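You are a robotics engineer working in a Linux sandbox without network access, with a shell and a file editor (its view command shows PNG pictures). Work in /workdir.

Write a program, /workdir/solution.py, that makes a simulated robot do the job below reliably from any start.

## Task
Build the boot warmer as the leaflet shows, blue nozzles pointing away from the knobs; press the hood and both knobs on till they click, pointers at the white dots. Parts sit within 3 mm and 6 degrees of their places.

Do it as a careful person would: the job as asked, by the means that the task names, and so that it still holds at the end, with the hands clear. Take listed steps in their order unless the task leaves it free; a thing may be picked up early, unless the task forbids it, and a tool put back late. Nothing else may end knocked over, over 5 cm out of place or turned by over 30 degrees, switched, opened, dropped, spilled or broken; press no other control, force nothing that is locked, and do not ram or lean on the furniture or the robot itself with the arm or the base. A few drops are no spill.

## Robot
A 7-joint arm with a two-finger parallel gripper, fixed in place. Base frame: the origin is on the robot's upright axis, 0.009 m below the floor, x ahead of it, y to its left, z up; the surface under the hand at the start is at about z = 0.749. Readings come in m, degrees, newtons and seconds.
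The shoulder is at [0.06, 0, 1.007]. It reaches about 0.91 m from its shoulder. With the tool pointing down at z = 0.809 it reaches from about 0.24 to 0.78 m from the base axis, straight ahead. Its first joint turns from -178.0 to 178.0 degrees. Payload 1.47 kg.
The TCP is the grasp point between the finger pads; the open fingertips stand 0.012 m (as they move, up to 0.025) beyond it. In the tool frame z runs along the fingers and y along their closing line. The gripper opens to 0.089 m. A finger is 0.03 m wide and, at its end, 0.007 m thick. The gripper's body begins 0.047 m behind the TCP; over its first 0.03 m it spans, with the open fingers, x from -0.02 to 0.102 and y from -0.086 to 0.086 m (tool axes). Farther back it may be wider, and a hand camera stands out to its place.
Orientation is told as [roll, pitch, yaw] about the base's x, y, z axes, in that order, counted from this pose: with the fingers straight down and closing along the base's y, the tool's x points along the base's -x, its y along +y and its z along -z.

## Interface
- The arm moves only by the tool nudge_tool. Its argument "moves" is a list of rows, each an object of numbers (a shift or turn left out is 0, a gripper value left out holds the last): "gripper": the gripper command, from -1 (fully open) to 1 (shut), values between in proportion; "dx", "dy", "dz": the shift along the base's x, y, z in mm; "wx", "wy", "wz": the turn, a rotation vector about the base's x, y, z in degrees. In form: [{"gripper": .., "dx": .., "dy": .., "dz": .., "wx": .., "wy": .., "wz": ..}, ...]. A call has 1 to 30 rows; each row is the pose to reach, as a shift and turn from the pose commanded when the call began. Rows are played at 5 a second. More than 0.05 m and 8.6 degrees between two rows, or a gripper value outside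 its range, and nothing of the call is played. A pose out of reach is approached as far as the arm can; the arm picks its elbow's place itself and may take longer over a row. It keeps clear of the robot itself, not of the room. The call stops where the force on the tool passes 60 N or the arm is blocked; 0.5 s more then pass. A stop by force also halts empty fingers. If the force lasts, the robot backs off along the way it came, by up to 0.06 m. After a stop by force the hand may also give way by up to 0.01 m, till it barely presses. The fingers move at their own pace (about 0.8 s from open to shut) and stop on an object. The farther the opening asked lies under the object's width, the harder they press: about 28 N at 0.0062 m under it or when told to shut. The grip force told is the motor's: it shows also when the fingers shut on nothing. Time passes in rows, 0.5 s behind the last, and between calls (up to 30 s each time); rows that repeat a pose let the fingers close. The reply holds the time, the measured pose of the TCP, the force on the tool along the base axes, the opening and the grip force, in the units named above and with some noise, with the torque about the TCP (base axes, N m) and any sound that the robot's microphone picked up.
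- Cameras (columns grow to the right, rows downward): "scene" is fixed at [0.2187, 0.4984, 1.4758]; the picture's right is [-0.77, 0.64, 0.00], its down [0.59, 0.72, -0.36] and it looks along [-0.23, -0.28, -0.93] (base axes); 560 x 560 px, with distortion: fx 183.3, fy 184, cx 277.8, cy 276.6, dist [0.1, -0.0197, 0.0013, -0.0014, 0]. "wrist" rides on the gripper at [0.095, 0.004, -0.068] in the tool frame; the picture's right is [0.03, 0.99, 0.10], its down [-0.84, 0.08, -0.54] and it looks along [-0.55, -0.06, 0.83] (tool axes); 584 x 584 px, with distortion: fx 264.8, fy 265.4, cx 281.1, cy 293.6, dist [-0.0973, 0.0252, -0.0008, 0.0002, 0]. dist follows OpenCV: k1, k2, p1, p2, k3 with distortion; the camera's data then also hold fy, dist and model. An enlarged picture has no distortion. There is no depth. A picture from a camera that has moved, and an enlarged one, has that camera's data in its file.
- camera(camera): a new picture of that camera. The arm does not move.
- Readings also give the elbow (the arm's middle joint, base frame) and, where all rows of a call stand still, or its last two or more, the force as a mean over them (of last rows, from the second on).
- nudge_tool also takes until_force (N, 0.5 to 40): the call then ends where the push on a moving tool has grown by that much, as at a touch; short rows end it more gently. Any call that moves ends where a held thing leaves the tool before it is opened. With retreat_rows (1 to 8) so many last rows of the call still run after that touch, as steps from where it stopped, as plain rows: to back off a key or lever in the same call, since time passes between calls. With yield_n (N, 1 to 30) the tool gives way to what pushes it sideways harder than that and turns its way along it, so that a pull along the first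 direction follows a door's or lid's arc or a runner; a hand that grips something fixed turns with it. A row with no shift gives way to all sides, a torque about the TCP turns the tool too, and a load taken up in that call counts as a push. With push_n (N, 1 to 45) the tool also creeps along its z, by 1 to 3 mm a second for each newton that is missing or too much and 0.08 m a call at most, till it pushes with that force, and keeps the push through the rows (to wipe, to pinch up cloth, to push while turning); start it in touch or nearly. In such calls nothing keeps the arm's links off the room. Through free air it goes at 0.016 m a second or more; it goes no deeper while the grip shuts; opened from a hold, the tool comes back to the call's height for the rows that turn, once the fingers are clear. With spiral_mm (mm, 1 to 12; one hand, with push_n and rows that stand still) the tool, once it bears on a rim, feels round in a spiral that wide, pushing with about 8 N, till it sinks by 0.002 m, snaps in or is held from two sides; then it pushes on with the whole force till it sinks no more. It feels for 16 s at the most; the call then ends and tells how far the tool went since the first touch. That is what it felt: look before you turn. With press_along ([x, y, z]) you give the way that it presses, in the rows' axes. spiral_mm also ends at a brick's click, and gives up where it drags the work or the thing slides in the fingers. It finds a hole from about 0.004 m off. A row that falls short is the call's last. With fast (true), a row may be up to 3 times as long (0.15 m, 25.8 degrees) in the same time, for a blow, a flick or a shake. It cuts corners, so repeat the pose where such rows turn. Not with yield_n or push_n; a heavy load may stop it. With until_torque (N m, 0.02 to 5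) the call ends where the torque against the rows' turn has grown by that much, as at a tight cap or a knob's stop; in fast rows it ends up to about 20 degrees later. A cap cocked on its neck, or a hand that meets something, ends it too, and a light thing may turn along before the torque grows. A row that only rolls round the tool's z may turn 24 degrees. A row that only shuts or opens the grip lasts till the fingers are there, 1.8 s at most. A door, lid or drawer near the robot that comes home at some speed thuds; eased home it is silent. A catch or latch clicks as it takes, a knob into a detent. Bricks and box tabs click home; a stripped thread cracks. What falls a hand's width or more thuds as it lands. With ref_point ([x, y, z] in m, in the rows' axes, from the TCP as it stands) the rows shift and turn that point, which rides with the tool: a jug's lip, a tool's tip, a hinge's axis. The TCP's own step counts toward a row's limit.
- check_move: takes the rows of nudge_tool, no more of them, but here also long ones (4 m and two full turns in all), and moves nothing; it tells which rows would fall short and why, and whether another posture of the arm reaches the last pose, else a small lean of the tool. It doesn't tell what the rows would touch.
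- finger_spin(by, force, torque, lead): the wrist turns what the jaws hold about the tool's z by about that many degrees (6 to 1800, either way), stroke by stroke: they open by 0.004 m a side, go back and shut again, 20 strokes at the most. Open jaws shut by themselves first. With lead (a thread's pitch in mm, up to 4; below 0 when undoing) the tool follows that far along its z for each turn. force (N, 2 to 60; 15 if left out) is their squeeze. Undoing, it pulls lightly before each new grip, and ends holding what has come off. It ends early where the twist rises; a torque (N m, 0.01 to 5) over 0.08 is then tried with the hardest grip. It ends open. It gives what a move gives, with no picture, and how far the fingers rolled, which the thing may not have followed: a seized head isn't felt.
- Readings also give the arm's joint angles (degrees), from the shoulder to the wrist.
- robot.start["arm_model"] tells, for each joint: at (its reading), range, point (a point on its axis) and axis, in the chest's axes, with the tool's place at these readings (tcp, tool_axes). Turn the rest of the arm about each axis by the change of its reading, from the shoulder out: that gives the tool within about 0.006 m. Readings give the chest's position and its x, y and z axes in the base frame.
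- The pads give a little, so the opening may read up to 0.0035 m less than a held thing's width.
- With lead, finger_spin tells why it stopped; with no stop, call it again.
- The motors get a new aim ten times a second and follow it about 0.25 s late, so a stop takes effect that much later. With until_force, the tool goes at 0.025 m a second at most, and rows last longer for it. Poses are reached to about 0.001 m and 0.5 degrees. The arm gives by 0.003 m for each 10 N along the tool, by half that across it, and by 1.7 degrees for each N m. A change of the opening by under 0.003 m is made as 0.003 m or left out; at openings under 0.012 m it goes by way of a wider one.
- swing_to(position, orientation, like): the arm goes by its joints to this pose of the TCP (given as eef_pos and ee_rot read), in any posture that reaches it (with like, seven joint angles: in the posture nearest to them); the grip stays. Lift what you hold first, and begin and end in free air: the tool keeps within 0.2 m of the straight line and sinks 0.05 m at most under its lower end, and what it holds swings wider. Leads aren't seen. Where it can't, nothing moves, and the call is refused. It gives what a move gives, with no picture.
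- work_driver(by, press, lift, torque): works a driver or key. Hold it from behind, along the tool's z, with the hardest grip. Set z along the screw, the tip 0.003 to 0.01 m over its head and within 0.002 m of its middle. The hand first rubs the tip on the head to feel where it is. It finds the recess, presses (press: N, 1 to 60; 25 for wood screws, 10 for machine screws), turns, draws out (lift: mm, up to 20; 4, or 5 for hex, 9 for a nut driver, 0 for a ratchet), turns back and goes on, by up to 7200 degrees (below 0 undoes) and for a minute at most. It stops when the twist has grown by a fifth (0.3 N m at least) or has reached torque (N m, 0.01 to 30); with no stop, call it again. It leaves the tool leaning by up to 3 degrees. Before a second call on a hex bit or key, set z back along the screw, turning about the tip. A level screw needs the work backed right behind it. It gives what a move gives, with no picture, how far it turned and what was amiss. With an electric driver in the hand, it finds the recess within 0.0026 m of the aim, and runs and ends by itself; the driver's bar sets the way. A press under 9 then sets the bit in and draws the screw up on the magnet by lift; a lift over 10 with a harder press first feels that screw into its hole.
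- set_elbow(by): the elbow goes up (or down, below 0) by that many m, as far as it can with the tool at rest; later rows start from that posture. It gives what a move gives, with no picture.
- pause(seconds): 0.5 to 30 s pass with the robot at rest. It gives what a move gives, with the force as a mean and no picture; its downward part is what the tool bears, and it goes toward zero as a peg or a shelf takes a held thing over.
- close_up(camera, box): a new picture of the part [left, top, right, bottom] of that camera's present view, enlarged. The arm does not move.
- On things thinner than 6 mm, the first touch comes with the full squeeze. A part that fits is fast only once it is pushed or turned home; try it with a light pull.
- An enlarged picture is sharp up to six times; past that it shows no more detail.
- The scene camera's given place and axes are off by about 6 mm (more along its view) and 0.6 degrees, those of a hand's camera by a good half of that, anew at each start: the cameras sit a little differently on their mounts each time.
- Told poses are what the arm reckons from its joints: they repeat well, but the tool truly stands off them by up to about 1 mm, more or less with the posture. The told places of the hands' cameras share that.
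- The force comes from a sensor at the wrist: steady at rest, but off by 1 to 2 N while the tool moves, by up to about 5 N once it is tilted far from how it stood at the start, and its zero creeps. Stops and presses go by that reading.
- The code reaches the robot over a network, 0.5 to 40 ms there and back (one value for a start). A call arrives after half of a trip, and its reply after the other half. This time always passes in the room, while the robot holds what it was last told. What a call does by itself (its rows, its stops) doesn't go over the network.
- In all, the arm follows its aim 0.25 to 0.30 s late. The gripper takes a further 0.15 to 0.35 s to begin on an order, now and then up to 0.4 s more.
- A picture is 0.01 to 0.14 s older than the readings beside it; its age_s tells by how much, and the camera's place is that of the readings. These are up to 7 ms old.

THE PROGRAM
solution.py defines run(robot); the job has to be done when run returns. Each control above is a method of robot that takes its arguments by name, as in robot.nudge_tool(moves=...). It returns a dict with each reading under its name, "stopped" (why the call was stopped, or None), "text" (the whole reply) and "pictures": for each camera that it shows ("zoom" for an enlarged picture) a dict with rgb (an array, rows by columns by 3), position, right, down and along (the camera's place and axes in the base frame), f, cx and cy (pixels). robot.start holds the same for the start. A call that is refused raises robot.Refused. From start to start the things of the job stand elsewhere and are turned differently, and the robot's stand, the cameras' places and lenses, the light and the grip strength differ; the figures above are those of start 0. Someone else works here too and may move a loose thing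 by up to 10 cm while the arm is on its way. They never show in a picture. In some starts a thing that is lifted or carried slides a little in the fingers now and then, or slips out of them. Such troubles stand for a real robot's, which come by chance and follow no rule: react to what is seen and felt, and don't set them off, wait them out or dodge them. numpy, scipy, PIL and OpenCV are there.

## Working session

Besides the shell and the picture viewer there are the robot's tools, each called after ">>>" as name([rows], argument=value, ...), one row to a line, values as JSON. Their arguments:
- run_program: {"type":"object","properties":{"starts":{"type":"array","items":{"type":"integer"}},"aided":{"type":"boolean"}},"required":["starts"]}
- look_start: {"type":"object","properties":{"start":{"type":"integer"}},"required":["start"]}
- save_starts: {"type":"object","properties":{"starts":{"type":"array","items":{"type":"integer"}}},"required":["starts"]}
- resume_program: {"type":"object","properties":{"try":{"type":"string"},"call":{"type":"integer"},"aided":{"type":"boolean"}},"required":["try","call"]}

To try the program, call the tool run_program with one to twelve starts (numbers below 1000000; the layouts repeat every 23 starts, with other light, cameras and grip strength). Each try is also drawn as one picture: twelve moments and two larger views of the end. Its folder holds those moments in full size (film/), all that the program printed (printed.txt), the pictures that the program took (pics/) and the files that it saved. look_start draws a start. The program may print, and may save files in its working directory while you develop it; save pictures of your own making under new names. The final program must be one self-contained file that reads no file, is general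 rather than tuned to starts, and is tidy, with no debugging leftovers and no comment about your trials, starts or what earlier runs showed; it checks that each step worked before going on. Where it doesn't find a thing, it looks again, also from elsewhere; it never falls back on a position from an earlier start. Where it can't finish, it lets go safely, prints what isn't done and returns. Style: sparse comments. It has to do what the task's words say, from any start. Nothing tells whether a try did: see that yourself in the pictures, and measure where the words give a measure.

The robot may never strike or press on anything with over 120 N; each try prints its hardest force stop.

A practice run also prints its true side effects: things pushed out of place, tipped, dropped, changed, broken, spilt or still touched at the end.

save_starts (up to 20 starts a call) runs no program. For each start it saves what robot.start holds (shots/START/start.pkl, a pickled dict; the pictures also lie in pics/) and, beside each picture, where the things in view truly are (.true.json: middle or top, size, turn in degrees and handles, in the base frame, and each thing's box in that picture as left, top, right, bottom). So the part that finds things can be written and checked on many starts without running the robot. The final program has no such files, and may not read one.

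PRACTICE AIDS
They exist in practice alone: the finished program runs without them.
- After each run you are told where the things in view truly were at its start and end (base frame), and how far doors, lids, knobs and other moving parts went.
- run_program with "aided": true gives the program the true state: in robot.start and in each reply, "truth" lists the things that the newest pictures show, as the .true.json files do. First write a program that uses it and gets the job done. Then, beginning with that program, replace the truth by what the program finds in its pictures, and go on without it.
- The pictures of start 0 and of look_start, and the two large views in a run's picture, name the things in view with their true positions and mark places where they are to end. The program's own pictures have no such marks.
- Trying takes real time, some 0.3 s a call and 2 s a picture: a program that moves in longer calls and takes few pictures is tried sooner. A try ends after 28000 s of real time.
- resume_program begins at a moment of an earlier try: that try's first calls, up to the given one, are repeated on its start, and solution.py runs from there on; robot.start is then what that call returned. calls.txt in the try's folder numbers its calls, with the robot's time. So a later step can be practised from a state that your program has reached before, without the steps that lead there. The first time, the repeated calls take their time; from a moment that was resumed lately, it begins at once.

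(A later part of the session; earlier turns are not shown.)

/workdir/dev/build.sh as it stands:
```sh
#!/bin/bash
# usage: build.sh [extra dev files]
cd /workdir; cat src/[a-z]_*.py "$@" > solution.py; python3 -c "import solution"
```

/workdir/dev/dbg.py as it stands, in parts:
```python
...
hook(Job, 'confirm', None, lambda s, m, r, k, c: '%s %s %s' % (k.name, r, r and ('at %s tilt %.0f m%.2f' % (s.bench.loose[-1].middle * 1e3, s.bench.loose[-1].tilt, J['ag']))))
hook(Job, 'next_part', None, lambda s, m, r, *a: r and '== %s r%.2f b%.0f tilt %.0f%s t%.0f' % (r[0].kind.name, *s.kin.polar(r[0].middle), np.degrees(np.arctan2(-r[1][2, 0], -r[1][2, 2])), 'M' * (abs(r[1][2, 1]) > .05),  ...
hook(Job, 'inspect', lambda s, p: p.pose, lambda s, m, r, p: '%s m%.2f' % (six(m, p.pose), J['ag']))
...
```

```bash
cd /workdir && cat src/d_arm.py src/e_plan.py
```

```text
# ---------------------------------------------------------------- the arm

FULL_OPENING = 0.0888
PAD_LENGTH = 0.038
PAD_HALF_WIDTH = 0.015
PALM = 0.047
MAST = np.array([-0.10, 0.17, 0.0])     # the post on the robot's own stand
BESIDE_MAST = 98.0                      # how far the first joint may turn towards it


class Trouble(Exception):
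    """A step went wrong; the job goes on after a fresh look."""


class Dropped(Trouble):
    pass


def fingertip(opening):
    """How far the fingertips stand beyond the TCP; they swing forward as they close."""
    return np.sqrt(0.055 ** 2 - (opening / 2 - 0.009) ** 2) - 0.030


def hand_boxes(opening, closed=None):
    """Boxes round the +y half of the hand, for all openings from this one down to closed."""
    closed = opening if closed is None else closed
    inner, a = closed / 2 / MM, opening / 2 / MM
    tip = fingertip(closed) / MM
    knuckle = 54 + 0.75 * a
    return MM * np.array([
        [(-15.5, inner, tip - 42), (15.5, a + 7, tip)],
        [(-9, inner + 2, tip - 44), (9, a + 14, tip - 10)],
        [(-14, inner + 4, tip - 54), (14, a + 23, tip - 42)],
        [(-14, min(inner + 4, 17), tip - 68), (14, a + 35, tip - 54)],
        [(-8, 20, -90), (8, knuckle, -33 - 0.45 * inner)],
        [(-24, 0, -80), (24, 53, -47)],
        [(-38, 0, -200), (38, 55, -80)],
        [(-58, 0, -126), (-30, 30, -80)],
        [(70, 0, -104), (122, 24, -60)],
        [(30, 0, -132), (80, 12, -88)]])


def box_distance(boxes, points):
    outside = np.maximum(boxes[:, 0] - points[:, None], points[:, None] - boxes[:, 1])
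    return np.linalg.norm(np.maximum(outside, 0), axis=2) + np.minimum(outside.max(2), 0)


def box_corners(boxes):
    """Corners of each box and of its mirror image in y."""
    pick = grid((0, 1), (0, 1), (0, 1)).astype(bool)
    corners = np.where(pick, boxes[:, None, 1], boxes[:, None, 0])
    return np.concatenate([corners, corners * (1, -1, 1)])


def tool_axes(facing, lean=0.0):
    """Fingers down and the camera looking towards facing; the fingers lean that way too."""
    return rotation(z=facing) @ rotation(y=-lean) @ DOWN_AXES


class Kinematics:
    def __init__(self, start):
        model = start['arm_model']
        chest = frame(start['chest position'], np.transpose(start['chest axes']))
        self.zero = np.array(model['at'])
        self.limits = np.array(model['range']) + (8, -8)
        self.limits[3, 0] = 38
        self.points = apply(chest, model['point'])
        self.axes = unit(np.array(model['axis']) @ chest[:3, :3].T)
        self.tool = chest @ frame(model['tcp'], np.transpose(model['tool_axes']))
        self.shoulder = self.points[1]

    def polar(self, points):
        flat = (points - self.shoulder)[..., :2]
        return np.linalg.norm(flat, axis=-1), heading(flat)

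    def point_at(self, radius, bearing, z):
        return np.r_[self.shoulder[:2], z] + radius * rotation(z=bearing)[:, 0]

    def forward(self, joints):
        """Tool poses, joint points and joint axes for rows of joint angles."""
        chain = np.tile(np.eye(4), (len(joints), 1, 1))
        link = chain.copy()
        points, axes = [], []
        for point, axis, angle in zip(self.points, self.axes, np.radians(joints - self.zero).T):
            points.append(chain[:, :3, :3] @ point + chain[:, :3, 3])
            axes.append(chain[:, :3, :3] @ axis)
            link[:, :3, :3] = Rotation.from_rotvec(angle[:, None] * axis).as_matrix()
            link[:, :3, 3] = point - link[:, :3, :3] @ point
            chain = chain @ link
        return chain @ self.tool, np.stack(points, 1), np.stack(axes, 1)

    def solve(self, poses):
        """Elbow-up joint angles for the poses, and how awkward they are (inf: out of reach)."""
        poses = np.reshape(poses, (-1, 4, 4))
        _, bearing = self.polar(poses[:, :3, 3] - 0.25 * poses[:, :3, 2])
        joints = np.tile([0.0, 5, 0, 115, 0, 60, 0], (len(poses), 1))
        joints[:, 0] = bearing
        joints[:, 6] = wrap(bearing - heading(poses[:, :3, 1]) - 90)
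        freedom = np.tile([1, 1, 0.03, 1, 1, 1, 1], (len(poses), 1))
        miss = np.ones(len(poses))
        for _ in range(30):
            busy = miss > 1e-4
            if not busy.any():
                break
            now, points, axes = self.forward(joints[busy])
            turn = Rotation.from_matrix(poses[busy, :3, :3] @ now[:, :3, :3].transpose(0, 2, 1)).as_rotvec()
            error = np.c_[poses[busy, :3, 3] - now[:, :3, 3], 0.3 * turn]
            miss[busy] = np.linalg.norm(error, axis=1)
            slope = np.concatenate([np.cross(axes, now[:, None, :3, 3] - points), 0.3 * axes], 2)
            weighted = slope * freedom[busy, :, None]
            normal = slope.transpose(0, 2, 1) @ weighted + 2e-5 * np.eye(6)
            step = np.degrees(weighted @ np.linalg.solve(normal, error[..., None]))[..., 0]
            joints[busy] += step / np.maximum(1, abs(step).max(1, keepdims=True) / 25)
            freedom[joints[:, 0] > BESIDE_MAST, :3] = (0, 1, 1)
            joints[:, 0] = np.minimum(joints[:, 0], BESIDE_MAST)
            joints[:, 3] = np.maximum(joints[:, 3], 30)
        joints[:, 6] = wrap(joints[:, 6])
        spare = np.minimum(joints - self.limits[:, 0], self.limits[:, 1] - joints).min(1)
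        strain = (np.maximum(0, 1 - spare / 20) + np.maximum(0, abs(joints[:, 4]) - 45) / 45
                  + (1 - joints[:, 5] / 15).clip(0, 1) / 2 + np.maximum(0, bearing - BESIDE_MAST + 6) / 5)
        return joints, np.where((miss < 1e-3) & (spare > 0) & (abs(joints[:, [2, 4]]) < (50, 115)).all(1), strain, np.inf)


class Arm:
    """Motion, gripper and readings."""

    def __init__(self, robot):
        self.robot = robot
        self.kin = Kinematics(robot.start)
        self.holding = False
        self.clicked = False
        self.read(robot.start)

    def read(self, reply):
        self.tool = frame(reply['eef_pos'], Rotation.from_euler('xyz', reply['ee_rot'], degrees=True).as_matrix() @ DOWN_AXES)
        self.joints = np.array(reply['joint angles'])
        self.force = np.array(reply.get('mean force', reply['force']))
        self.opening = reply['opening']
        self.stopped = reply['stopped']
        heard = str(reply.get('heard'))
        self.clicked = 'snap' in heard or 'click' in heard or (self.clicked and 'pop' not in heard)
        if self.holding and (self.opening < 0.012 or 'left the tool' in reply['text']):
            self.holding = False
            raise Dropped('the part slipped out of the fingers')

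    def row(self, pose):
        values = np.r_[(pose[:3, 3] - self.tool[:3, 3]) / MM, turn_between(self.tool, pose)]
        return dict(zip(('dx', 'dy', 'dz', 'wx', 'wy', 'wz'), values.tolist()))

    def shift(self, by):
        self.nudge([self.row(shifted(self.tool, by))])

    def nudge(self, rows, **options):
        self.read(self.robot.nudge_tool(moves=rows, **options))

    def follow(self, poses, step=0.045, **options):
        """Goes through the poses on straight lines; False if it was stopped."""
        path = [self.tool]
        for pose in poses:
            start, turn = path[-1], turn_between(path[-1], pose)
            count = int(max(distance(start, pose) / step, np.linalg.norm(turn) / 7.8)) + 1
            path += [frame(start[:3, 3] + t * (pose - start)[:3, 3], rotation(*turn * t) @ start[:3, :3])
                     for t in np.arange(1, count + 1) / count]
        path = path[1:]
        while path:
            leg = list(itertools.takewhile(lambda p: np.linalg.norm(turn_between(self.tool, p)) < 120, path[:30]))
            self.nudge([self.row(pose) for pose in leg], **options)
            if self.stopped or distance(self.tool, leg[-1]) > 0.012:
                return False
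            path = path[len(leg):]
        return True

    def move(self, pose, step=0.03):
        for _ in range(3):
            self.follow([pose], step)
            if self.stopped:
                raise Trouble('the arm was stopped')
            if distance(self.tool, pose) < 0.002 and np.linalg.norm(turn_between(self.tool, pose)) < 1:
                return
        raise Trouble('the arm did not get there')

    def settle(self, pose, point=(0, 0, 0), tolerance=0.25 * MM):
        """Trims the pose until this point of the tool stands where it would in that pose."""
        for _ in range(4):
            error = apply(pose, point) - apply(self.tool, point)
            if np.linalg.norm(error[:2]) < tolerance and abs(error[2]) < 3 * tolerance:
                return
            self.shift(error)

    def press(self, idle, depth, most, enough):
        """Pushes straight down step by step, giving way sideways, till enough(push) or a limit; then eases off.

        idle is the force reading without contact. Returns the last push.
        """
        aim, floor = self.tool[:3, 3], self.tool[2, 3] - depth
        push = self.force - idle
        for _ in range(50):
            if enough(push[2]) or np.linalg.norm(push) > most or self.tool[2, 3] < floor:
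                break
            step = np.r_[0.25 * push[:2], -min(most / 15, 1.8)] * MM
            self.shift(step)
            if self.stopped:
                return most
            aim, push = aim + step, self.force - idle
        self.nudge([self.row(shifted(self.tool, (self.tool[:3, 3] - aim) * share)) for share in (0.3, 0.6, 1)])
        return push[2]

    def swing(self, joints):
        pose = self.kin.forward(joints[None])[0][0]
        angles = Rotation.from_matrix(pose[:3, :3] @ DOWN_AXES).as_euler('xyz', degrees=True)
        try:
            self.read(self.robot.swing_to(position=pose[:3, 3].tolist(), orientation=angles.tolist(), like=joints.tolist()))
        except self.robot.Refused:
            return self.follow(self.kin.forward(spaced(self.joints, joints, 12)[1:])[0])
        return not self.stopped

    def rest(self):
        self.nudge([{'dz': 0}] * 2)

    def set_opening(self, opening):
        self.holding = False
        if abs(opening - self.opening) > 0.0015:
            self.nudge([{'gripper': float(np.clip(1 - 2 * opening / FULL_OPENING, -1, 1))}])


class HandCamera:
    def __init__(self, robot, arm):
        picture = robot.start['pictures']['wrist']
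        self.robot, self.arm = robot, arm
        self.lens = Lens(picture)
        self.mount = np.linalg.inv(arm.tool) @ camera_pose(picture)
        self.error = np.eye(4)
        self.warmth = 0.7

    def look(self, points=None):
        """A new view: the whole picture, or enlarged round these points."""
        if points is None:
            picture = self.robot.camera(camera='wrist')['pictures']['wrist']
        else:
            pixels = self.lens.project(apply(np.linalg.inv(self.arm.tool @ self.mount @ self.error), points))
            half = np.clip(np.ptp(pixels, axis=0).max() / 2 + 20, 50, self.lens.size.min() / 2 - 2)
            middle = np.clip((pixels.min(0) + pixels.max(0)) / 2, half, self.lens.size - half)
            box = np.r_[middle - half, middle + half].astype(int).tolist()
            picture = self.robot.close_up(camera='wrist', box=box)['pictures']['zoom']
        return View(picture, self.error, apply(self.arm.tool, box_corners(hand_boxes(self.arm.opening)[:6])), self.warmth)

    def aimed_at(self, target, facing, lean, distance):
        """The tool pose from which the target shows just clear of the fingers."""
        axes = tool_axes(facing, lean)
        return frame(target - axes @ apply(self.mount, (0, -0.15 * distance, distance)), axes)


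# ---------------------------------------------------------------- planning

TABLE_GUESS = 0.745
OVER_PARTS = 0.12       # nothing loose stands this high
FINGER_PLAY = 0.011     # opening beyond a part's width, to take it or let it go
HOVER = 0.028           # from a held part's foot to its seat while both are measured
STAND_OFF = 0.06        # from a grip to where the hand looks at the part
TILTS = (*range(-60, 61, 10), -135, -90, 90, 135)
SPINS = np.array([upright((0, 0, 0), angle) for angle in range(0, 360, 15)])


class Bench:
    """What is known of the table and of the things on it."""

    def __init__(self, kin):
        self.kin = kin
        self.base = None
        self.scale = 1.0
        self.leaflet = None
        self.level = TABLE_GUESS
        self.footings = []      # where things have stood; the table spans at least these
        self.loose = []
        self.filled = []

    def on_base(self, local):
        return apply(sized(self.base, self.scale), local)

    def seat_pose(self, seat):
        return frame(self.on_base(seat[1]), self.base[:3, :3])

    def seated(self, seat):
        return Part(seat[0], self.seat_pose(seat), self.scale)

    def parts(self):
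        return self.loose + [self.seated(seat) for seat in self.filled]

    def places(self, step, near, far, sweep):
        """A grid on the table, within these distances from the shoulder and this angle from the base."""
        places = disc(far, step) + np.r_[self.kin.shoulder[:2], self.level]
        radius, bearing = self.kin.polar(places)
        return places[(radius > near) & (abs(wrap(bearing - self.kin.polar(self.base[:3, 3])[1])) < sweep)]

    def obstacles(self, but=None):
        points = [0.09 * spokes(24) + self.kin.point_at(0, 0, self.level + z) for z in np.arange(0, 0.36, 0.03)]
        points += [0.04 * spokes(12) + MAST + z * UP for z in self.level + np.arange(0, 0.8, 0.03)]
        if self.base is not None:
            points.append(self.on_base(BASE_SKIN))
        if self.leaflet is not None:
            points.append(apply(self.leaflet, LEAFLET_SKIN))
        return np.vstack(points + [part.skin for part in self.parts() if part is not but])

    def clearance(self, poses, joints, boxes, but=None):
        """The room that hand and forearm have at each pose, up to 3 cm."""
        points = self.obstacles(but).astype(np.float32)
        tall = points[points[:, 2] > self.level + 0.06][::5]
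        boxes = (boxes + np.array([[-3 * MM], [3 * MM]]) * (np.arange(len(boxes)) > 1)[:, None, None]).astype(np.float32)
        low, high = boxes.min((0, 1)) - 0.03, boxes.max((0, 1)) + 0.03
        room = (box_corners(boxes).reshape(-1, 3) @ poses[:, 2, :3].T + poses[:, 2, 3]).min(0) - self.level
        for i, (pose, links) in enumerate(zip(poses.astype(np.float32), self.kin.forward(joints)[1])):
            local = (points - pose[:3, 3]) @ pose[:3, :3]
            local[:, 1] = abs(local[:, 1])
            local = local[local[:, 2] < high[2]]
            hand = box_distance(boxes, local[((local > low) & (local < high)).all(1)])
            limb = np.vstack([spaced(links[3], links[5], 0.06), apply(pose, [(0, 0, -0.22), (0, 0, -0.3)])])
            room[i] = min(room[i], hand.min(initial=0.03), cdist(limb, tall).min() - 0.07)
        return room

    def rate(self, poses, boxes, but=None):
        """What it costs to work at each pose; inf where it can't be done."""
        costs = np.where(poses[:, 2, 2] < -0.45, 0.0, np.inf)
        for stage, share in ((poses, 0.6), (backed_off(poses), 0.2), (frame(STAND_OFF * UP) @ poses, 0.2)):
            some = np.flatnonzero(np.isfinite(costs))
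            joints, strain = self.kin.solve(stage[some])
            costs[some] += share * strain
            some, joints = some[np.isfinite(strain)], joints[np.isfinite(strain)]
            if len(some):
                room = self.clearance(stage[some], joints, boxes, but)
                costs[some] += np.where(room > 1.5 * MM, share * 7 * MM / np.maximum(room, MM), np.inf)
        return costs

    def route(self, start, joints, goal, boxes):
        """The lowest clear way: a raised pose at each end, with the joint angles there."""
        ends = np.array([start, goal])
        lowest = (box_corners(boxes).reshape(-1, 3) @ ends[:, 2, :3].T + ends[:, 2, 3]).min(0)
        radius, bearing = self.kin.polar(ends[:, :3, 3])
        heights = self.level + np.arange(OVER_PARTS, 0.46, 0.035)
        for height, limit in sorted(itertools.product(heights, (1, 0.6, 0.48, 0.38)), key=lambda o: o[0] - 0.3 * o[1]):
            raised, angles = [], []
            for end, low, r, b in zip(ends, lowest, radius, bearing):
                z = end[2, 3] + max(height - low, 0)
                options = np.array([frame(self.kin.point_at(min(r, limit) + step, b, z), end[:3, :3])
                                    for step in (0, -0.02, 0.03, -0.05, 0.07, -0.09, -0.14, -0.2)])
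                found, strain = self.kin.solve(options)
                raised += list(options[np.isfinite(strain)][:1])
                angles += list(found[np.isfinite(strain)][:1])
            if len(raised) < 2:
                continue
            angles[0][6] = joints[6] + wrap(angles[0][6] - joints[6])
            sweep = spaced(*angles, 4)
            if self.clearance(self.kin.forward(sweep)[0], sweep, boxes).min() > 0.012 and all(
                    self.rises_freely(*leg, boxes) for leg in zip(ends, raised, angles)):
                return raised, angles
        raise Trouble('no clear way')

    def rises_freely(self, low, high, joints, boxes):
        poses = np.array([frame(point, low[:3, :3]) for point in spaced(low[:3, 3], high[:3, 3], 0.015)])
        room = self.clearance(poses, np.tile(joints, (len(poses), 1)), boxes)
        return room.min() > min(room[0], 0.012) - 2 * MM

    def free_spots(self, part):
        """Bare places within easy reach, roomiest first."""
        spots = self.places(0.015, 0.36, 0.66, 70)
        spots = spots[Delaunay(np.array(self.footings)[:, :2]).find_simplex(spots[:, :2]) >= 0]
        room = cdist(spots[:, :2], self.obstacles(part)[::4, :2]).min(1)
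        merit = np.minimum(room, 0.13) - 0.1 * np.linalg.norm(spots - part.middle, axis=1) - 0.3 * abs(self.kin.polar(spots)[0] - 0.53)
        return [spots[i] for i in peaks(spots, merit, 0.1, 3) if room[i] > 0.05]


def width_of(part):
    return 2 * part.kind.radius * part.scale * MM


def working_boxes(part):
    return hand_boxes(width_of(part) + FINGER_PLAY, width_of(part))


def backed_off(poses):
    return poses @ frame((0, 0, -STAND_OFF))


def grips_on(part, band, floor):
    """Yields (cost, hold, spin): the tool stands at band.pose @ SPINS[spin] @ hold in the part's frame.

    The fingers stay clear of what the part rests on, and above floor in the part's own frame.
    """
    size = part.scale * MM
    tip = fingertip(width_of(part))
    corners = box_corners(working_boxes(part)[:2]).reshape(-1, 3)
    spun = band.pose(size) @ SPINS
    skins = [apply(np.linalg.inv(pose), part.kind.skin[::2] * size) for pose in spun]
    ground = part.skin[:, 2].min()
    for tilt in TILTS:
        axes = tool_axes(0, tilt)
        places = grid(np.arange(-30, 31, 2), [0], np.arange(-30, band.length + 36)) * MM
        local = (np.arange(0, band.length * size, MM)[:, None] * UP - places[:, None]) @ axes
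        bite = tip - local[..., 2]
        touching = (abs(local[..., 0]) < PAD_HALF_WIDTH - 3 * MM) & (bite > MM) & (bite < PAD_LENGTH)
        places, local, bite, touching = (a[touching.sum(1) >= 5] for a in (places, local, bite, touching))
        aside = (local[..., 0] * touching).sum(1) / touching.sum(1)
        cost = (band.cost + (9 / touching.sum(1)) ** 2 + 2 * (aside / PAD_HALF_WIDTH) ** 2
                + (5 * MM / (bite * touching).max(1)) ** 2 + min(abs(tilt) / 45, 1.5) ** 2 * (1 + 2 * part.kind.clicks))
        x, _, z = (places @ axes).T
        for spin, (pose, skin) in enumerate(zip(spun, skins)):
            room = np.minimum(*(places @ up[:3] + (corners @ axes.T @ up[:3]).min() + up[3] - under
                                for up, under in ((pose[2], floor), ((part.pose @ pose)[2], ground))))
            skin = skin @ axes
            bulge = skin[abs(skin[:, 1]) > band.radius * size + 0.2 * MM]
            pinched = ((abs(bulge[:, 0] - x[:, None]) < PAD_HALF_WIDTH + 2 * MM) & (bulge[:, 2] - z[:, None] < tip + 2 * MM)).any(1)
            fits = np.flatnonzero((room > 2.5 * MM) & (z - skin[:, 2].min() < PALM - 3 * MM) & ~pinched)
            for i in {fits[np.argmin(cost[fits] + 2 * MM / room[fits] - shy * room[fits])] for shy in (4, 120) if len(fits)}:
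                yield cost[i], frame(places[i], axes), spin


def plan_grip(bench, part, goals, floor=0.0):
    """The cost and the grip for the first of the goals that the part can be brought to; (inf, None) if none."""
    boxes = working_boxes(part)
    options = [(cost, band.pose(part.scale * MM) @ SPINS[spin] @ hold, hold)
               for band in part.kind.bands for cost, hold, spin in grips_on(part, band, floor)]
    if not options:
        return np.inf, None
    costs, grips, holds = map(np.array, zip(*options))
    costs = costs + bench.rate(part.pose @ grips, boxes, part)
    costs, grips, holds = (a[np.isfinite(costs)] for a in (costs, grips, holds))
    if not len(costs):
        return np.inf, None
    if part.kind.keyed:
        puts, which = grips[:, None], np.arange(len(grips))
    else:
        holds, which = np.unique(holds, axis=0, return_inverse=True)
        puts = SPINS @ holds[:, None]
    for goal in goals:
        total = costs + bench.rate(goal @ puts.reshape(-1, 4, 4), boxes, part).reshape(len(puts), -1).min(1)[which.ravel()]
        if np.isfinite(total).any():
            return total.min(), grips[total.argmin()]
    return np.inf, None


def plan_end(bench, part, grip, goals):
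    """The cost and the part's pose for the first of the goals that this grip allows; (inf, None) if none."""
    for goal in goals:
        ends = goal @ (SPINS[:1] if part.kind.keyed else SPINS)
        costs = bench.rate(ends @ grip, working_boxes(part), part)
        if np.isfinite(costs).any():
            return costs.min(), ends[costs.argmin()]
    return np.inf, None


def stopovers(bench, part, goal):
    """Poses on the table from which the part is easier to take to its goal, best first."""
    for tip in (0, 90, -90):
        for spot in bench.free_spots(part):
            yaw = heading(goal[:3, 0]) + bench.kin.polar(spot)[1] - bench.kin.polar(goal[:3, 3])[1]
            for turn in sorted(range(-180, 180, 30), key=abs) if tip or part.kind.keyed else [0]:
                if not tip or part.tilt > 120:
                    yield shifted(resting(part.kind, rotation(z=yaw + turn) @ rotation(y=tip), part.scale), spot)
```

```bash
cd /workdir && cat src/f_job.py
```

```text
# ---------------------------------------------------------------- the job

AWKWARD = 5.5           # from this cost on, a part is rather set down and gripped anew
HARDEST_PRESS = 50.0


class Job:
    def __init__(self, robot):
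        self.robot = robot
        self.arm = Arm(robot)
        self.kin = self.arm.kin
        self.camera = HandCamera(robot, self.arm)
        self.bench = Bench(self.kin)
        self.calibrated = False
        self.held = None
        self.grip = None    # the tool's pose in the held part's frame

    # ---- getting about

    def boxes(self):
        boxes = hand_boxes(self.arm.opening)
        if not self.arm.holding:
            return boxes
        skin = apply(sized(np.linalg.inv(self.grip), self.held.scale), self.held.kind.skin)
        skin[:, 1] = abs(skin[:, 1])
        return np.vstack([boxes, [[skin.min(0), skin.max(0)]]])

    def travel(self, goal):
        arm = self.arm
        if np.linalg.norm((arm.tool - goal)[:2, 3]) > 0.012 or np.linalg.norm(turn_between(arm.tool, goal)) > 6:
            (up, over), joints = self.bench.route(arm.tool, arm.joints, goal, self.boxes())
            arm.move(up)
            if arm.holding:
                arm.follow([*self.kin.forward(spaced(*joints, 7)[1:-1])[0], over], 0.03)
            else:
                arm.swing(joints[1])
            if distance(arm.tool, over) > 0.02:
                raise Trouble('the arm was held up on its way')
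        arm.move(goal)
        arm.rest()

    def views_from(self, poses, points=None):
        """Yields a view from each of the poses that can be reached."""
        for pose in poses:
            joints, strain = self.kin.solve(pose)
            if np.isfinite(strain[0]) and self.bench.clearance(pose[None], joints, self.boxes())[0] > 0.025:
                self.travel(pose)
                yield self.camera.look(points)

    def lookout(self, radius, bearing):
        height, bearing = self.bench.level + 0.37 + 0.08 * self.arm.holding, min(bearing, BESIDE_MAST - 2)
        return frame(self.kin.point_at(radius, bearing, height), tool_axes(bearing + 180, -28))

    # ---- finding things

    def search_base(self):
        scene = View(self.robot.camera(camera='scene')['pictures']['scene'])
        sweep = self.views_from(self.lookout(0.44, bearing) for bearing in (60, 20, -20, -60, -100, 0, 40, 100))
        for view in itertools.chain([scene], sweep):
            found = spot_base(view, self.bench.level)
            if found:
                self.bench.base, self.bench.scale = found
                return
        raise Trouble('the base is not in sight')

    def survey(self, variation):
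        """Looks over the whole table and renews what is known of it."""
        bench = self.bench
        if not self.calibrated:
            self.search_base()
        bearing = self.kin.polar(bench.base[:3, 3])[1] + 9 * variation
        side = np.sign(wrap(self.kin.polar(self.arm.tool[:3, 3])[1] - bearing)) or 1
        ring = ((0.4, 50), (0.34, 17), (0.34, -17), (0.4, -50), (0.54, -35), (0.5, 0), (0.54, 35))
        views = list(self.views_from(self.lookout(r + 0.04 * variation, bearing + side * b) for r, b in ring))
        self.locate_base(views)
        bench.leaflet = spot_leaflet(views[-3:], bench.places(0.012, 0.4, 1.1, 70))
        if not self.calibrated:
            views += self.calibrate(views)
        self.locate_parts(views)

    def locate_base(self, views):
        bench = self.bench
        shape = assembly(bench.filled, casing=True)
        nearest = sorted(views, key=lambda view: distance(view.pose, bench.base))[:3]
        scales = [bench.scale] if self.calibrated else np.arange(0.91, 1.13, 0.03)
        for radius, turns in ((0.03, (-3, 0, 3)), (0.14, range(-44, 45, 4))):
            shifts, options = disc(radius, 0.005), []
            for turn, scale in itertools.product(turns, scales):
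                pose = bench.base @ upright((0, 0, 0), turn)
                scores = sum(scan(view, BASE, sized(pose, scale), shifts, 0.005) for view in nearest)
                options.append((scores.max(), shifted(pose, shifts[scores.argmax()]), scale))
            _, pose, scale = max(options, key=lambda option: option[0])
            if self.adopt_base(views, shape, pose, scale, 8):
                return
        raise Trouble('the base is not where it was')

    def adopt_base(self, views, shape, pose, scale, reach):
        """Refines the base's pose and, until they are known, its size and the camera's mounting error."""
        def models(x):
            model = sized(slide(pose, x), scale * (1 + x[4] / 100))
            return [view.pose @ np.linalg.inv(offset(x[5:])) @ view.inverse @ model for view in views]

        doubt = 1e-3 if self.calibrated else 1
        x = align(shape, views, models, np.r_[10, 10, 12 * doubt, 3, np.array([4, 4, 4, 8, 0.5, 0.5, 0.5]) * doubt], reach)
        fit, seen = np.transpose([support(view, shape, model, MM) for view, model in zip(views, models(x))])
        if fit @ seen < 0.4 * seen.sum():
            return False
        bench = self.bench
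        bench.base, bench.scale = slide(pose, x), scale * (1 + x[4] / 100)
        bench.level = bench.base[2, 3]
        self.camera.error = self.camera.error @ offset(x[5:])
        for view in views:
            view.correct(self.camera.error)
        return True

    def calibrate(self, views):
        """Views the base from near and from several sides, which shows how the camera sits on the hand."""
        bench = self.bench
        middle = bench.on_base((0, 0, DECK))
        inward = self.kin.polar(middle)[1] + 180
        stations = ((100, 5, 0.24), (50, -45, 0.23), (0, 5, 0.22), (0, -50, 0.24), (-50, -45, 0.23), (-100, 5, 0.24))
        near = list(self.views_from(self.camera.aimed_at(middle, inward + turn, *rest) for turn, *rest in stations))
        if len(near) < 2 or not all(self.adopt_base(views + near, shape, bench.base, bench.scale, reach)
                                    for shape, reach in ((BASE, 8), (assembly(), 2))):
            raise Trouble('the base does not show clearly')
        around = bench.on_base(np.r_[spokes(40) * (220, 150, 0), spokes(40) * (300, 170, 0)])
        tones = np.vstack([view.at(view.tone, view.project(around))[view.sees(around)] for view in views])
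        self.camera.warmth = np.median(tones[:, 0] - tones[:, 2])
        for view in views + near:
            view.warmth = self.camera.warmth
        self.calibrated = True
        return near

    def locate_parts(self, views):
        bench = self.bench
        wanted = [seat[0] for seat in SEATS if seat not in bench.filled]
        if self.arm.holding:
            wanted.remove(self.held.kind)
        built = [bench.seated(seat).skin for seat in bench.filled]
        table = bench.places(0.004, 0.18, 1.0, 80)
        table = table[self.near_wood(views, table)]
        self.mask(views, built + [bench.on_base(BASE_SKIN)])
        candidates = [found for kind in dict.fromkeys(wanted)
                      for found in sightings(views, kind, bench.scale, table, [np.eye(3)], wanted.count(kind) + 4)]
        bench.loose, missing = choose(candidates, wanted, 0.6)
        for part in bench.loose:
            if part.kind in KNOBS:
                part.pose = part.pointer(views)[1]
        bench.footings += [part.middle for part in bench.loose] + list(bench.on_base(grid((-150, 150), (-85, 85), [0])))
        deck = bench.on_base(grid(np.arange(-150, 151, 4), np.arange(-84, 85, 4), [DECK]))
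        for kind in missing:
            self.mask(views, built + [part.skin for part in bench.loose])
            searches = ((np.r_[table, deck], lying(kind)), (deck + 0.016 * UP, lying(kind)), (np.r_[table, deck][::2], leaning(kind)))
            for found in itertools.chain([candidates], (sightings(views, kind, bench.scale, *search, 8) for search in searches)):
                if self.confirm(kind, found):
                    break

    def mask(self, views, bodies):
        for view in views:
            view.correct(self.camera.error)
            for points in bodies:
                view.cover(points)

    @staticmethod
    def near_wood(views, places):
        """Which places have the table's colour near them."""
        grey, seen = np.sum([view.shows('grey', places[::7]) for view in views], 0)
        wood = places[::7][grey < 0.5 * seen]
        return KDTree(wood).query(places, [12], distance_upper_bound=0.07)[0][:, 0] < 0.07

    def close_views(self, part):
        inward = self.kin.polar(part.middle)[1] + 180
        stations = [(turn, lean, far) for far in (0.25, 0.36) for turn, lean in ((70, 0), (0, -10), (-70, 0), (0, -60), (40, -45), (-40, -45))]
        poses = (self.camera.aimed_at(part.middle, inward + turn, *rest) for turn, *rest in stations)
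        return list(itertools.islice(self.views_from(poses, part.skin), 3))

    def confirm(self, kind, candidates):
        """Takes a closer look at the likeliest candidates for a part that is missing."""
        bench = self.bench
        fresh = [(match, part) for match, part in candidates if not any(part.overlaps(other) for other in bench.loose)]
        for part in choose(fresh, [kind] * 2, 0.45)[0]:
            views = self.close_views(part)
            if views:
                self.mask(views, [other.skin for other in bench.parts()])
                part.fit(views, FREE, 3 * MM)
                part.find_top(views, FREE)
                if part.match(views, 0.5 * MM) > 0.5:
                    bench.loose.append(part)
                    return True
        return False

    # ---- picking

    def seat_for(self, kind):
        """The farthest seat of the present step that takes this kind of part, or None."""
        seats = [seat for seat in self.open_seats() if seat[0] is kind]
        return max(seats, key=lambda seat: self.kin.polar(self.bench.on_base(seat[1]))[0], default=None)

    def grip_for(self, part):
        """A grip that takes the part to its seat, or else to a place where it can be gripped anew."""
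        goal = self.bench.seat_pose(self.seat_for(part.kind))
        cost, grip = plan_grip(self.bench, part, [goal], part.kind.sunk * part.scale * MM)
        if cost < AWKWARD or (grip is not None and part.restaged):
            return grip
        detour, other = plan_grip(self.bench, part, stopovers(self.bench, part, goal))
        return other if detour < cost - 1 else grip

    def next_part(self):
        """Fallen parts go first, then those that are hardest to reach."""
        parts = [part for part in self.bench.loose if self.seat_for(part.kind)]
        for part in sorted(parts, key=lambda part: -part.tilt // 20 - 20 * part.pose[2, 3] - self.kin.polar(part.middle)[0]):
            grip = self.grip_for(part)
            if grip is not None:
                return part, grip
        raise Trouble(f'found no {self.open_seats()[0][0].name} that can be taken')

    def inspect(self, part):
        views = [self.camera.look(part.skin)]
        part.slide_onto(views, [part.pose], disc(0.008, 0.001))
        part.fit(views, STANDING, 1.5 * MM)
        part.find_top(views, STANDING)
        if part.match(views, 0.6 * MM) < 0.45:
            raise Trouble(f'the {part.kind.name} is not where it was')

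    def take(self, part, grip, replan):
        """Looks at the part from close by and shuts the fingers on it."""
        arm = self.arm
        arm.set_opening(width_of(part) + FINGER_PLAY)
        for _ in range(3):
            before = part.pose
            self.travel(backed_off(part.pose @ grip))
            self.inspect(part)
            if distance(before, part.pose) < 0.003 and np.linalg.norm(turn_between(before, part.pose)) < 6:
                break
            grip = replan()
            if grip is None:
                raise Trouble(f'the {part.kind.name} cannot be gripped')
        else:
            raise Trouble(f'the {part.kind.name} does not keep still')
        arm.move(backed_off(part.pose @ grip))
        if not arm.follow([part.pose @ grip], 0.005, until_force=8):
            self.back_off()
            raise Trouble(f'the hand met something at the {part.kind.name}')
        arm.nudge([{'gripper': 1}])
        if abs(arm.opening - width_of(part) + 0.002) > 0.006:
            arm.set_opening(max(arm.opening, width_of(part)) + FINGER_PLAY)
            self.back_off()
            raise Trouble(f'the fingers missed the {part.kind.name}')
        arm.holding = True
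        self.bench.loose.remove(part)
        self.held, self.grip = part, grip

    def pick(self):
        part, grip = self.next_part()
        self.take(part, grip, lambda: self.grip_for(part))
        self.arm.move(shifted(self.arm.tool, STAND_OFF * UP), 0.012)

    def back_off(self):
        self.arm.move(backed_off(self.arm.tool), 0.012)

    def release(self):
        self.held.pose = self.held_pose()
        self.bench.loose.append(self.held)
        self.arm.set_opening(self.arm.opening + FINGER_PLAY)
        self.back_off()

    # ---- placing

    def held_pose(self):
        return self.arm.tool @ np.linalg.inv(self.grip)

    def measure_grip(self, view):
        """Sees how the part sits in the fingers, where it may have slid or tipped."""
        part, tool = self.held, self.arm.tool
        part.pose = self.held_pose()
        slid = Part(part.kind, part.pose, part.scale)
        pads = tool @ frame((0, 0, 0.015))
        tipped = [pads @ offset((0, 0, 0, 0, tip, 0)) @ np.linalg.inv(pads) @ part.pose for tip in range(-30, 31, 3)]
        slid.slide_onto([view], tipped, grid(np.arange(-14, 15), [0], np.arange(-6, 21)) * MM @ tool[:3, :3].T)
        for guess in (part, slid):
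            guess.fit([view], (1, 0.7, 1, 0.4, 1.5, 3), 1.5 * MM, tool[:3, :3])
        if slid.match([view], 0.4 * MM) > part.match([view], 0.4 * MM) + 0.04:
            part.pose = slid.pose
        self.grip = np.linalg.inv(part.pose) @ tool

    def measure_seat(self, seat, views):
        bench = self.bench
        self.mask(views, [self.held.skin])
        shape, pivot = assembly(bench.filled), bench.seat_pose(seat)
        base = sized(np.linalg.inv(pivot) @ bench.base, bench.scale)
        x = align(shape, views, lambda x: [pivot @ offset(x) @ base] * len(views), (2, 2, 0.3, 0.05, 0.05, 0.5), 6)
        if agreement(views, shape, pivot @ offset(x) @ base, 0.6 * MM) < 0.35:
            raise Trouble('the base is not where it was')
        return pivot @ offset(x)

    def aim(self, goal):
        """The tool pose that puts the held part at the goal; a round part keeps its spin."""
        if not self.held.kind.keyed:
            goal = goal @ upright((0, 0, 0), heading(self.held_pose()[:3, 0] @ goal[:3, :3]))
        return goal @ self.grip

    def deliver(self):
        bench, part = self.bench, self.held
        seat = self.seat_for(part.kind)
        cost, end = plan_end(bench, part, self.grip, [bench.seat_pose(seat)])
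        if cost > AWKWARD - 2 and (end is None or not part.restaged):
            _, stop = plan_end(bench, part, self.grip, stopovers(bench, part, bench.seat_pose(seat)))
            if stop is not None:
                return self.put_down(stop)
        if end is None:
            raise Trouble(f'there is no room for the {part.kind.name}')
        self.place(end, seat)

    def put_down(self, end):
        arm, part = self.arm, self.held
        self.travel(shifted(end @ self.grip, HOVER * UP))
        part.pose = self.held_pose()
        self.measure_grip(self.camera.look(part.skin))
        down = self.aim(end)
        arm.move(shifted(down, 0.008 * UP), 0.01)
        arm.follow([shifted(down, -0.002 * UP)], 0.001, until_force=4)
        part.restaged = True
        self.release()

    def place(self, end, seat):
        arm, part = self.arm, self.held
        entry = part.kind.entry * part.scale * MM
        self.travel(shifted(end @ self.grip, (entry + HOVER) * UP))
        part.pose = expected = self.held_pose()
        views = [self.camera.look(np.r_[part.skin, self.bench.on_base(seat[1] + 25 * spokes(8))]), self.camera.look()]
        self.measure_grip(views[0])
        if distance(part.pose, expected) > 0.004 or np.linalg.norm(turn_between(part.pose, expected)) > 5:
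            return      # it has moved in the fingers, so the way to the seat is planned again
        goal = self.measure_seat(seat, views)
        home = self.aim(goal)
        ready = shifted(home, (entry + 0.004) * UP)
        arm.move(ready, 0.01)
        arm.settle(ready, np.linalg.inv(self.grip)[:3, 3])
        if self.insert(home, goal):
            self.release()
            self.secure(part, seat, goal)
        else:
            arm.move(shifted(ready, HOVER * UP), 0.01)

    def insert(self, home, goal):
        """Feels the held part onto its seat as far as the grip can push it; False if it stays on the rim."""
        def rise():
            return self.held_pose()[2, 3] - goal[2, 3]

        arm, kind = self.arm, self.held.kind
        rim = (kind.entry - 1.8) * self.held.scale * MM
        idle, arm.clicked = arm.force, False
        arm.follow([shifted(home, -0.004 * UP)], 0.002, until_force=5)
        for feel_round in (False, True):
            if feel_round:
                arm.nudge([{'dz': 0}] * 3, push_n=9, spiral_mm=3, press_along=[0, 0, -1])
            if rise() > (3 if kind.clicks else 1) * MM:
                arm.press(idle, rise() + 0.002, 12, lambda push: push > 3 and rise() < MM)
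            if rise() < rim:
                return True
        return False

    def secure(self, part, seat, goal):
        """Checks a part that stands on its seat, and presses or turns it till it is right."""
        kind, felt_home = part.kind, False
        for _ in range(5):
            aside, rise, turn = self.measure_seated(part, goal)
            if aside > 0.003 or part.tilt > 8 or rise > kind.entry * part.scale * MM:
                return
            if not felt_home and (not self.arm.clicked if kind.clicks else rise > 0.0015):
                if kind is BOOT:
                    return
                felt_home = self.press_home(part, goal)
            elif kind.keyed and abs(turn) > 2.5:
                self.turn_on_seat(part, goal)
            else:
                self.bench.loose.remove(part)
                self.bench.filled.append(seat)
                return

    def measure_seated(self, part, goal):
        """How far the part stands beside and above its place, and how far it is turned."""
        views = [self.camera.look(np.r_[part.skin, Part(part.kind, goal, part.scale).skin])]
        start = goal @ upright((0, 0, 0), heading(part.pose[:3, 0] @ goal[:3, :3]))
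        part.slide_onto(views, [start], np.arange(0, part.kind.entry + 4, 0.5)[:, None] * MM * UP)
        if part.kind in KNOBS:
            part.pose = part.pointer(views)[1]
        part.fit(views, (0.3, 0.3, 2, 1, 1, 6), 1.5 * MM)
        if part.match(views, 0.6 * MM) < 0.4:
            raise Trouble(f'the {part.kind.name} is not on its seat')
        error = np.linalg.inv(goal) @ part.pose
        return np.linalg.norm(error[:2, 3]), error[2, 3], heading(error[:3, 0])

    def press_home(self, part, goal):
        """Presses on the part's top with shut fingers; True once it has clicked or is felt to be home."""
        arm, kind = self.arm, part.kind
        above = (kind.height * part.scale * MM + fingertip(0)) * UP
        poses = np.array([frame(goal[:3, 3] + above, tool_axes(*way)) for way in grid(np.arange(0, 360, 15), (0, -12, -24))])
        costs = self.bench.rate(poses, hand_boxes(0), part) + 40 * (1 + poses[:, 2, 2])
        if not np.isfinite(costs).any():
            raise Trouble(f'there is no room to press the {kind.name}')
        home = poses[costs.argmin()]

        def rise():
            return arm.tool[2, 3] - home[2, 3]

        start = shifted(home, (part.pose[2, 3] - goal[2, 3] + 0.005) * UP)
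        self.travel(shifted(start, 0.015 * UP))
        arm.set_opening(0)
        arm.move(start, 0.005)
        idle = arm.force
        arm.follow([shifted(home, -0.004 * UP)], 0.0015, until_force=5)
        push = arm.press(idle, rise() + 0.003, HARDEST_PRESS, lambda push: arm.clicked if kind.clicks else push > 8 and rise() < 0.3 * MM)
        done = arm.clicked if kind.clicks and push < HARDEST_PRESS - 5 else rise() < 0.0024
        self.back_off()
        return done

    def turn_on_seat(self, part, goal):
        def grip():
            return plan_grip(self.bench, part, [goal])[1]

        first = grip()
        if first is None:
            raise Trouble(f'there is no room to turn the {part.kind.name}')
        self.take(part, first, grip)
        self.measure_grip(self.camera.look(part.skin))
        turn = heading(goal[:3, 0] @ part.pose[:3, :3])
        self.arm.follow([part.pose @ upright((0, 0, 0), angle) @ self.grip for angle in spaced(0.0, turn, 2)[1:]])
        self.release()

    # ---- the whole

    def open_seats(self):
        """The seats of the first step that isn't complete."""
        return next(filter(None, ([seat for seat in step if seat not in self.bench.filled] for step in STEPS)), [])

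    def build(self):
        known, setbacks, tries = False, 0, 0
        while self.open_seats() and setbacks < 6 and tries < 14:
            done = len(self.bench.filled)
            try:
                if not known:
                    self.survey((0, 0, 1, -1)[setbacks % 4])
                    known = True
                if not self.arm.holding:
                    self.pick()
                self.deliver()
            except Trouble as trouble:
                print(f'Looking again: {trouble}.')
                known, setbacks = False, setbacks + 1
            setbacks, tries = (0, 0) if len(self.bench.filled) > done else (setbacks, tries + 1)


def run(robot):
    Job(robot).build()
```

```bash
cd /workdir && sed -i "s/'M' \* (abs(r\[1\]\[2, 1\]) > .05)/'M' * int(abs(r[1][2, 1]) > .05)/" dev/dbg.py && dev/build.sh dev/dbg.py && grep -n "'M' \*" dev/dbg.py | cut -c1-50; cat dev/ev.py dev/x_load.py dev/off.py dev/mont.py
```

```text
62:hook(Job, 'next_part', None, lambda s, m, r, *a
exec(open('/workdir/dev/off.py').read())
def unpack(o):
    if isinstance(o,tuple) and o and isinstance(o[0],str):
        if o[0]=='VIEW':
            p=dict(o[1],rgb=cv2.imdecode(o[1]['rgb'],1)); v=View(p,o[2],o[3],o[4]); v.rgb=p['rgb']; v.n=o[5]; v.err=o[2]; return v
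        if o[0]=='PART': return Part(KN[o[1]],o[2],o[3])
        if o[0]=='KIND': return KN[o[1]]
    if isinstance(o,(list,tuple)): return type(o)(unpack(x) for x in o)
    return o
class Fake:
    Refused=Exception
    def __init__(s,st): s.start=st
def six(a,b):
    d=np.linalg.inv(a)@b; return np.r_[d[:3,3]/MM,turn_between(np.eye(4),d)]
class Run:
    def __init__(s,name):
        s.dir=sorted(glob.glob(f'/workdir/runs/*{name}'))[-1]; s.st,s.EV,s.LOG,s.end=pickle.load(open(s.dir+'/ev.pkl','rb'))
        w=json.load(open(s.dir+'/pics/000_wrist.json')); w['rgb']=cv2.imread(s.dir+'/pics/000_wrist.png'); w['dist']=np.array(w['dist']); s.st['pictures']={'wrist':w}
    def view(s,i): return unpack(s.EV[i][1])
    def job(s,i):
        j=Job(Fake(s.st)); b=j.bench
        b.base,b.scale,b.level,b.leaflet,b.loose,b.filled,b.footings,j.held,j.grip,j.arm.tool,j.arm.joints,j.arm.opening,j.arm.holding=unpack(s.EV[i][2] if i is not None else s.end)
        e=s.EV[-1 if i is None else i][1]; j.camera.error=e[2]; j.camera.warmth=e[4]; j.calibrated=len(b.footings)>0; return j
    def idx(s,tag): return [i for i,e in enumerate(s.EV) if e[0]==tag]
    def at(s,n): return [i for i,e in enumerate(s.EV) if e[1][5]<=n][-1]
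KN={k.name:k for k,_ in SEATS}
def unpack(o):
    if isinstance(o,tuple) and o and isinstance(o[0],str):
        if o[0]=='PART': return Part(KN[o[1]],o[2],o[3])
        if o[0]=='KIND': return KN[o[1]]
    if isinstance(o,(list,tuple)): return type(o)(unpack(x) for x in o)
    return o
def revive(robot,name,n):
    st,E,_,_=pickle.load(open(f'/workdir/runs/{name}/ev.pkl','rb')); e=[e for e in E if e[1][5]>=n][0]
    J['tap']=tap=Tap(robot); tap.start=dict(robot.pause(seconds=.5),arm_model=st['arm_model'],pictures=robot.camera(camera='wrist')['pictures']); J['job']=j=Job(tap); b=j.bench
    b.base,b.scale,b.level,b.leaflet,b.loose,b.filled,b.footings=unpack(e[2])[:7]; j.camera.error=e[1][2]; j.camera.warmth=e[1][4]; j.calibrated=True
    return j
import sys,pickle,glob,time,json
for f in sorted(glob.glob('/workdir/src/[a-z]_*.py')): exec(compile(open(f).read(),f,'exec'))
np.set_printoptions(precision=2,suppress=True,linewidth=170)
KINDS=[k for k,_ in SEATS]; KN={k.name:k for k in KINDS}
def tpose(x,s):
    P=upright(np.r_[x['centre'][:2],x['foot_top_z'][0]],x['yaw'])
    return P@frame((0,-.0114*s,0)) if x['name']=='boot nozzle' else P
def load(n):
    T,st,mount,log=pickle.load(open(glob.glob(f'/workdir/runs/*_start{n}/data.pkl')[0],'rb'))
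    V=[]
    for tag,p,q,op,_ in log:
        p=dict(p,rgb=cv2.imdecode(p['rgb'],1)); v=View(p,np.eye(4)); v.tag=tag; v.rgb=p['rgb']
        if tag=='wide':
            for c in box_corners(hand_boxes(op)[:6]): v.cover(apply(v.pose@np.linalg.inv(mount),c))
        V.append(v)
    return T,T[0]['size'][0]/.3,V,st
def draw(v,items,z=1):
    im=cv2.resize(np.clip(np.exp(v.tone)-14,0,255).astype(np.uint8),None,fx=z,fy=z); im[cv2.resize(v.clear,None,fx=z,fy=z)==0]//=2
    for sh,m in items:
        for u in v.trace(sh,m)[1]: cv2.circle(im,tuple(np.round((u+.5)*z-.5).astype(int)),0 if z==1 else 1,(0,255,255),-1)
    return im[...,::-1]
def truecal(v,T,s):
    # per-view camera correction from the truth
    for reach in (10,6,4,2,2):
        M=[]
        for x in T:
            sh=KN[x['name']].shape if x['name'] in KN else BASE; m=sized(tpose(x,s),s); p,u,n=v.trace(sh,m); w,c=v.edges_near(u,n,reach); M.append((apply(m,p),u+w[:,None]*n,n,c))
        P,U,N,C=(np.concatenate(a) for a in zip(*M))
        f=lambda x:((v.lens.project(apply(np.linalg.inv(v.pose@offset(x)),P))-U)*N).sum(1)
        r=f(np.zeros(6)); J=np.array([f(e)-r for e in np.eye(6)*1e-3]).T*1e3; x=np.zeros(6)
        for i in range(5): w=C/(1+((r+J@x)/reach*2)**2); x=-np.linalg.solve(J.T@(J*w[:,None])+np.eye(6),J.T@(w*r))
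        v.correct(np.linalg.inv(v.told)@v.pose@offset(x))
import sys, cv2, numpy as np
out, cols, size = sys.argv[1], int(sys.argv[2]), int(sys.argv[3])
ims=[]
for f in sys.argv[4:]:
    im=cv2.imread(f); s=size/max(im.shape[:2]); im=cv2.resize(im,None,fx=s,fy=s,interpolation=cv2.INTER_AREA if s<1 else cv2.INTER_CUBIC)
    c=np.zeros((size,size,3),np.uint8); c[:im.shape[0],:im.shape[1]]=im[:size,:size]
    cv2.putText(c,f.split('/')[-1][:-4],(3,14),0,.45,(0,255,255),1); ims.append(c)
while len(ims)%cols: ims.append(np.zeros_like(ims[0]))
cv2.imwrite(out,np.vstack([np.hstack(ims[i:i+cols]) for i in range(0,len(ims),cols)]))
```

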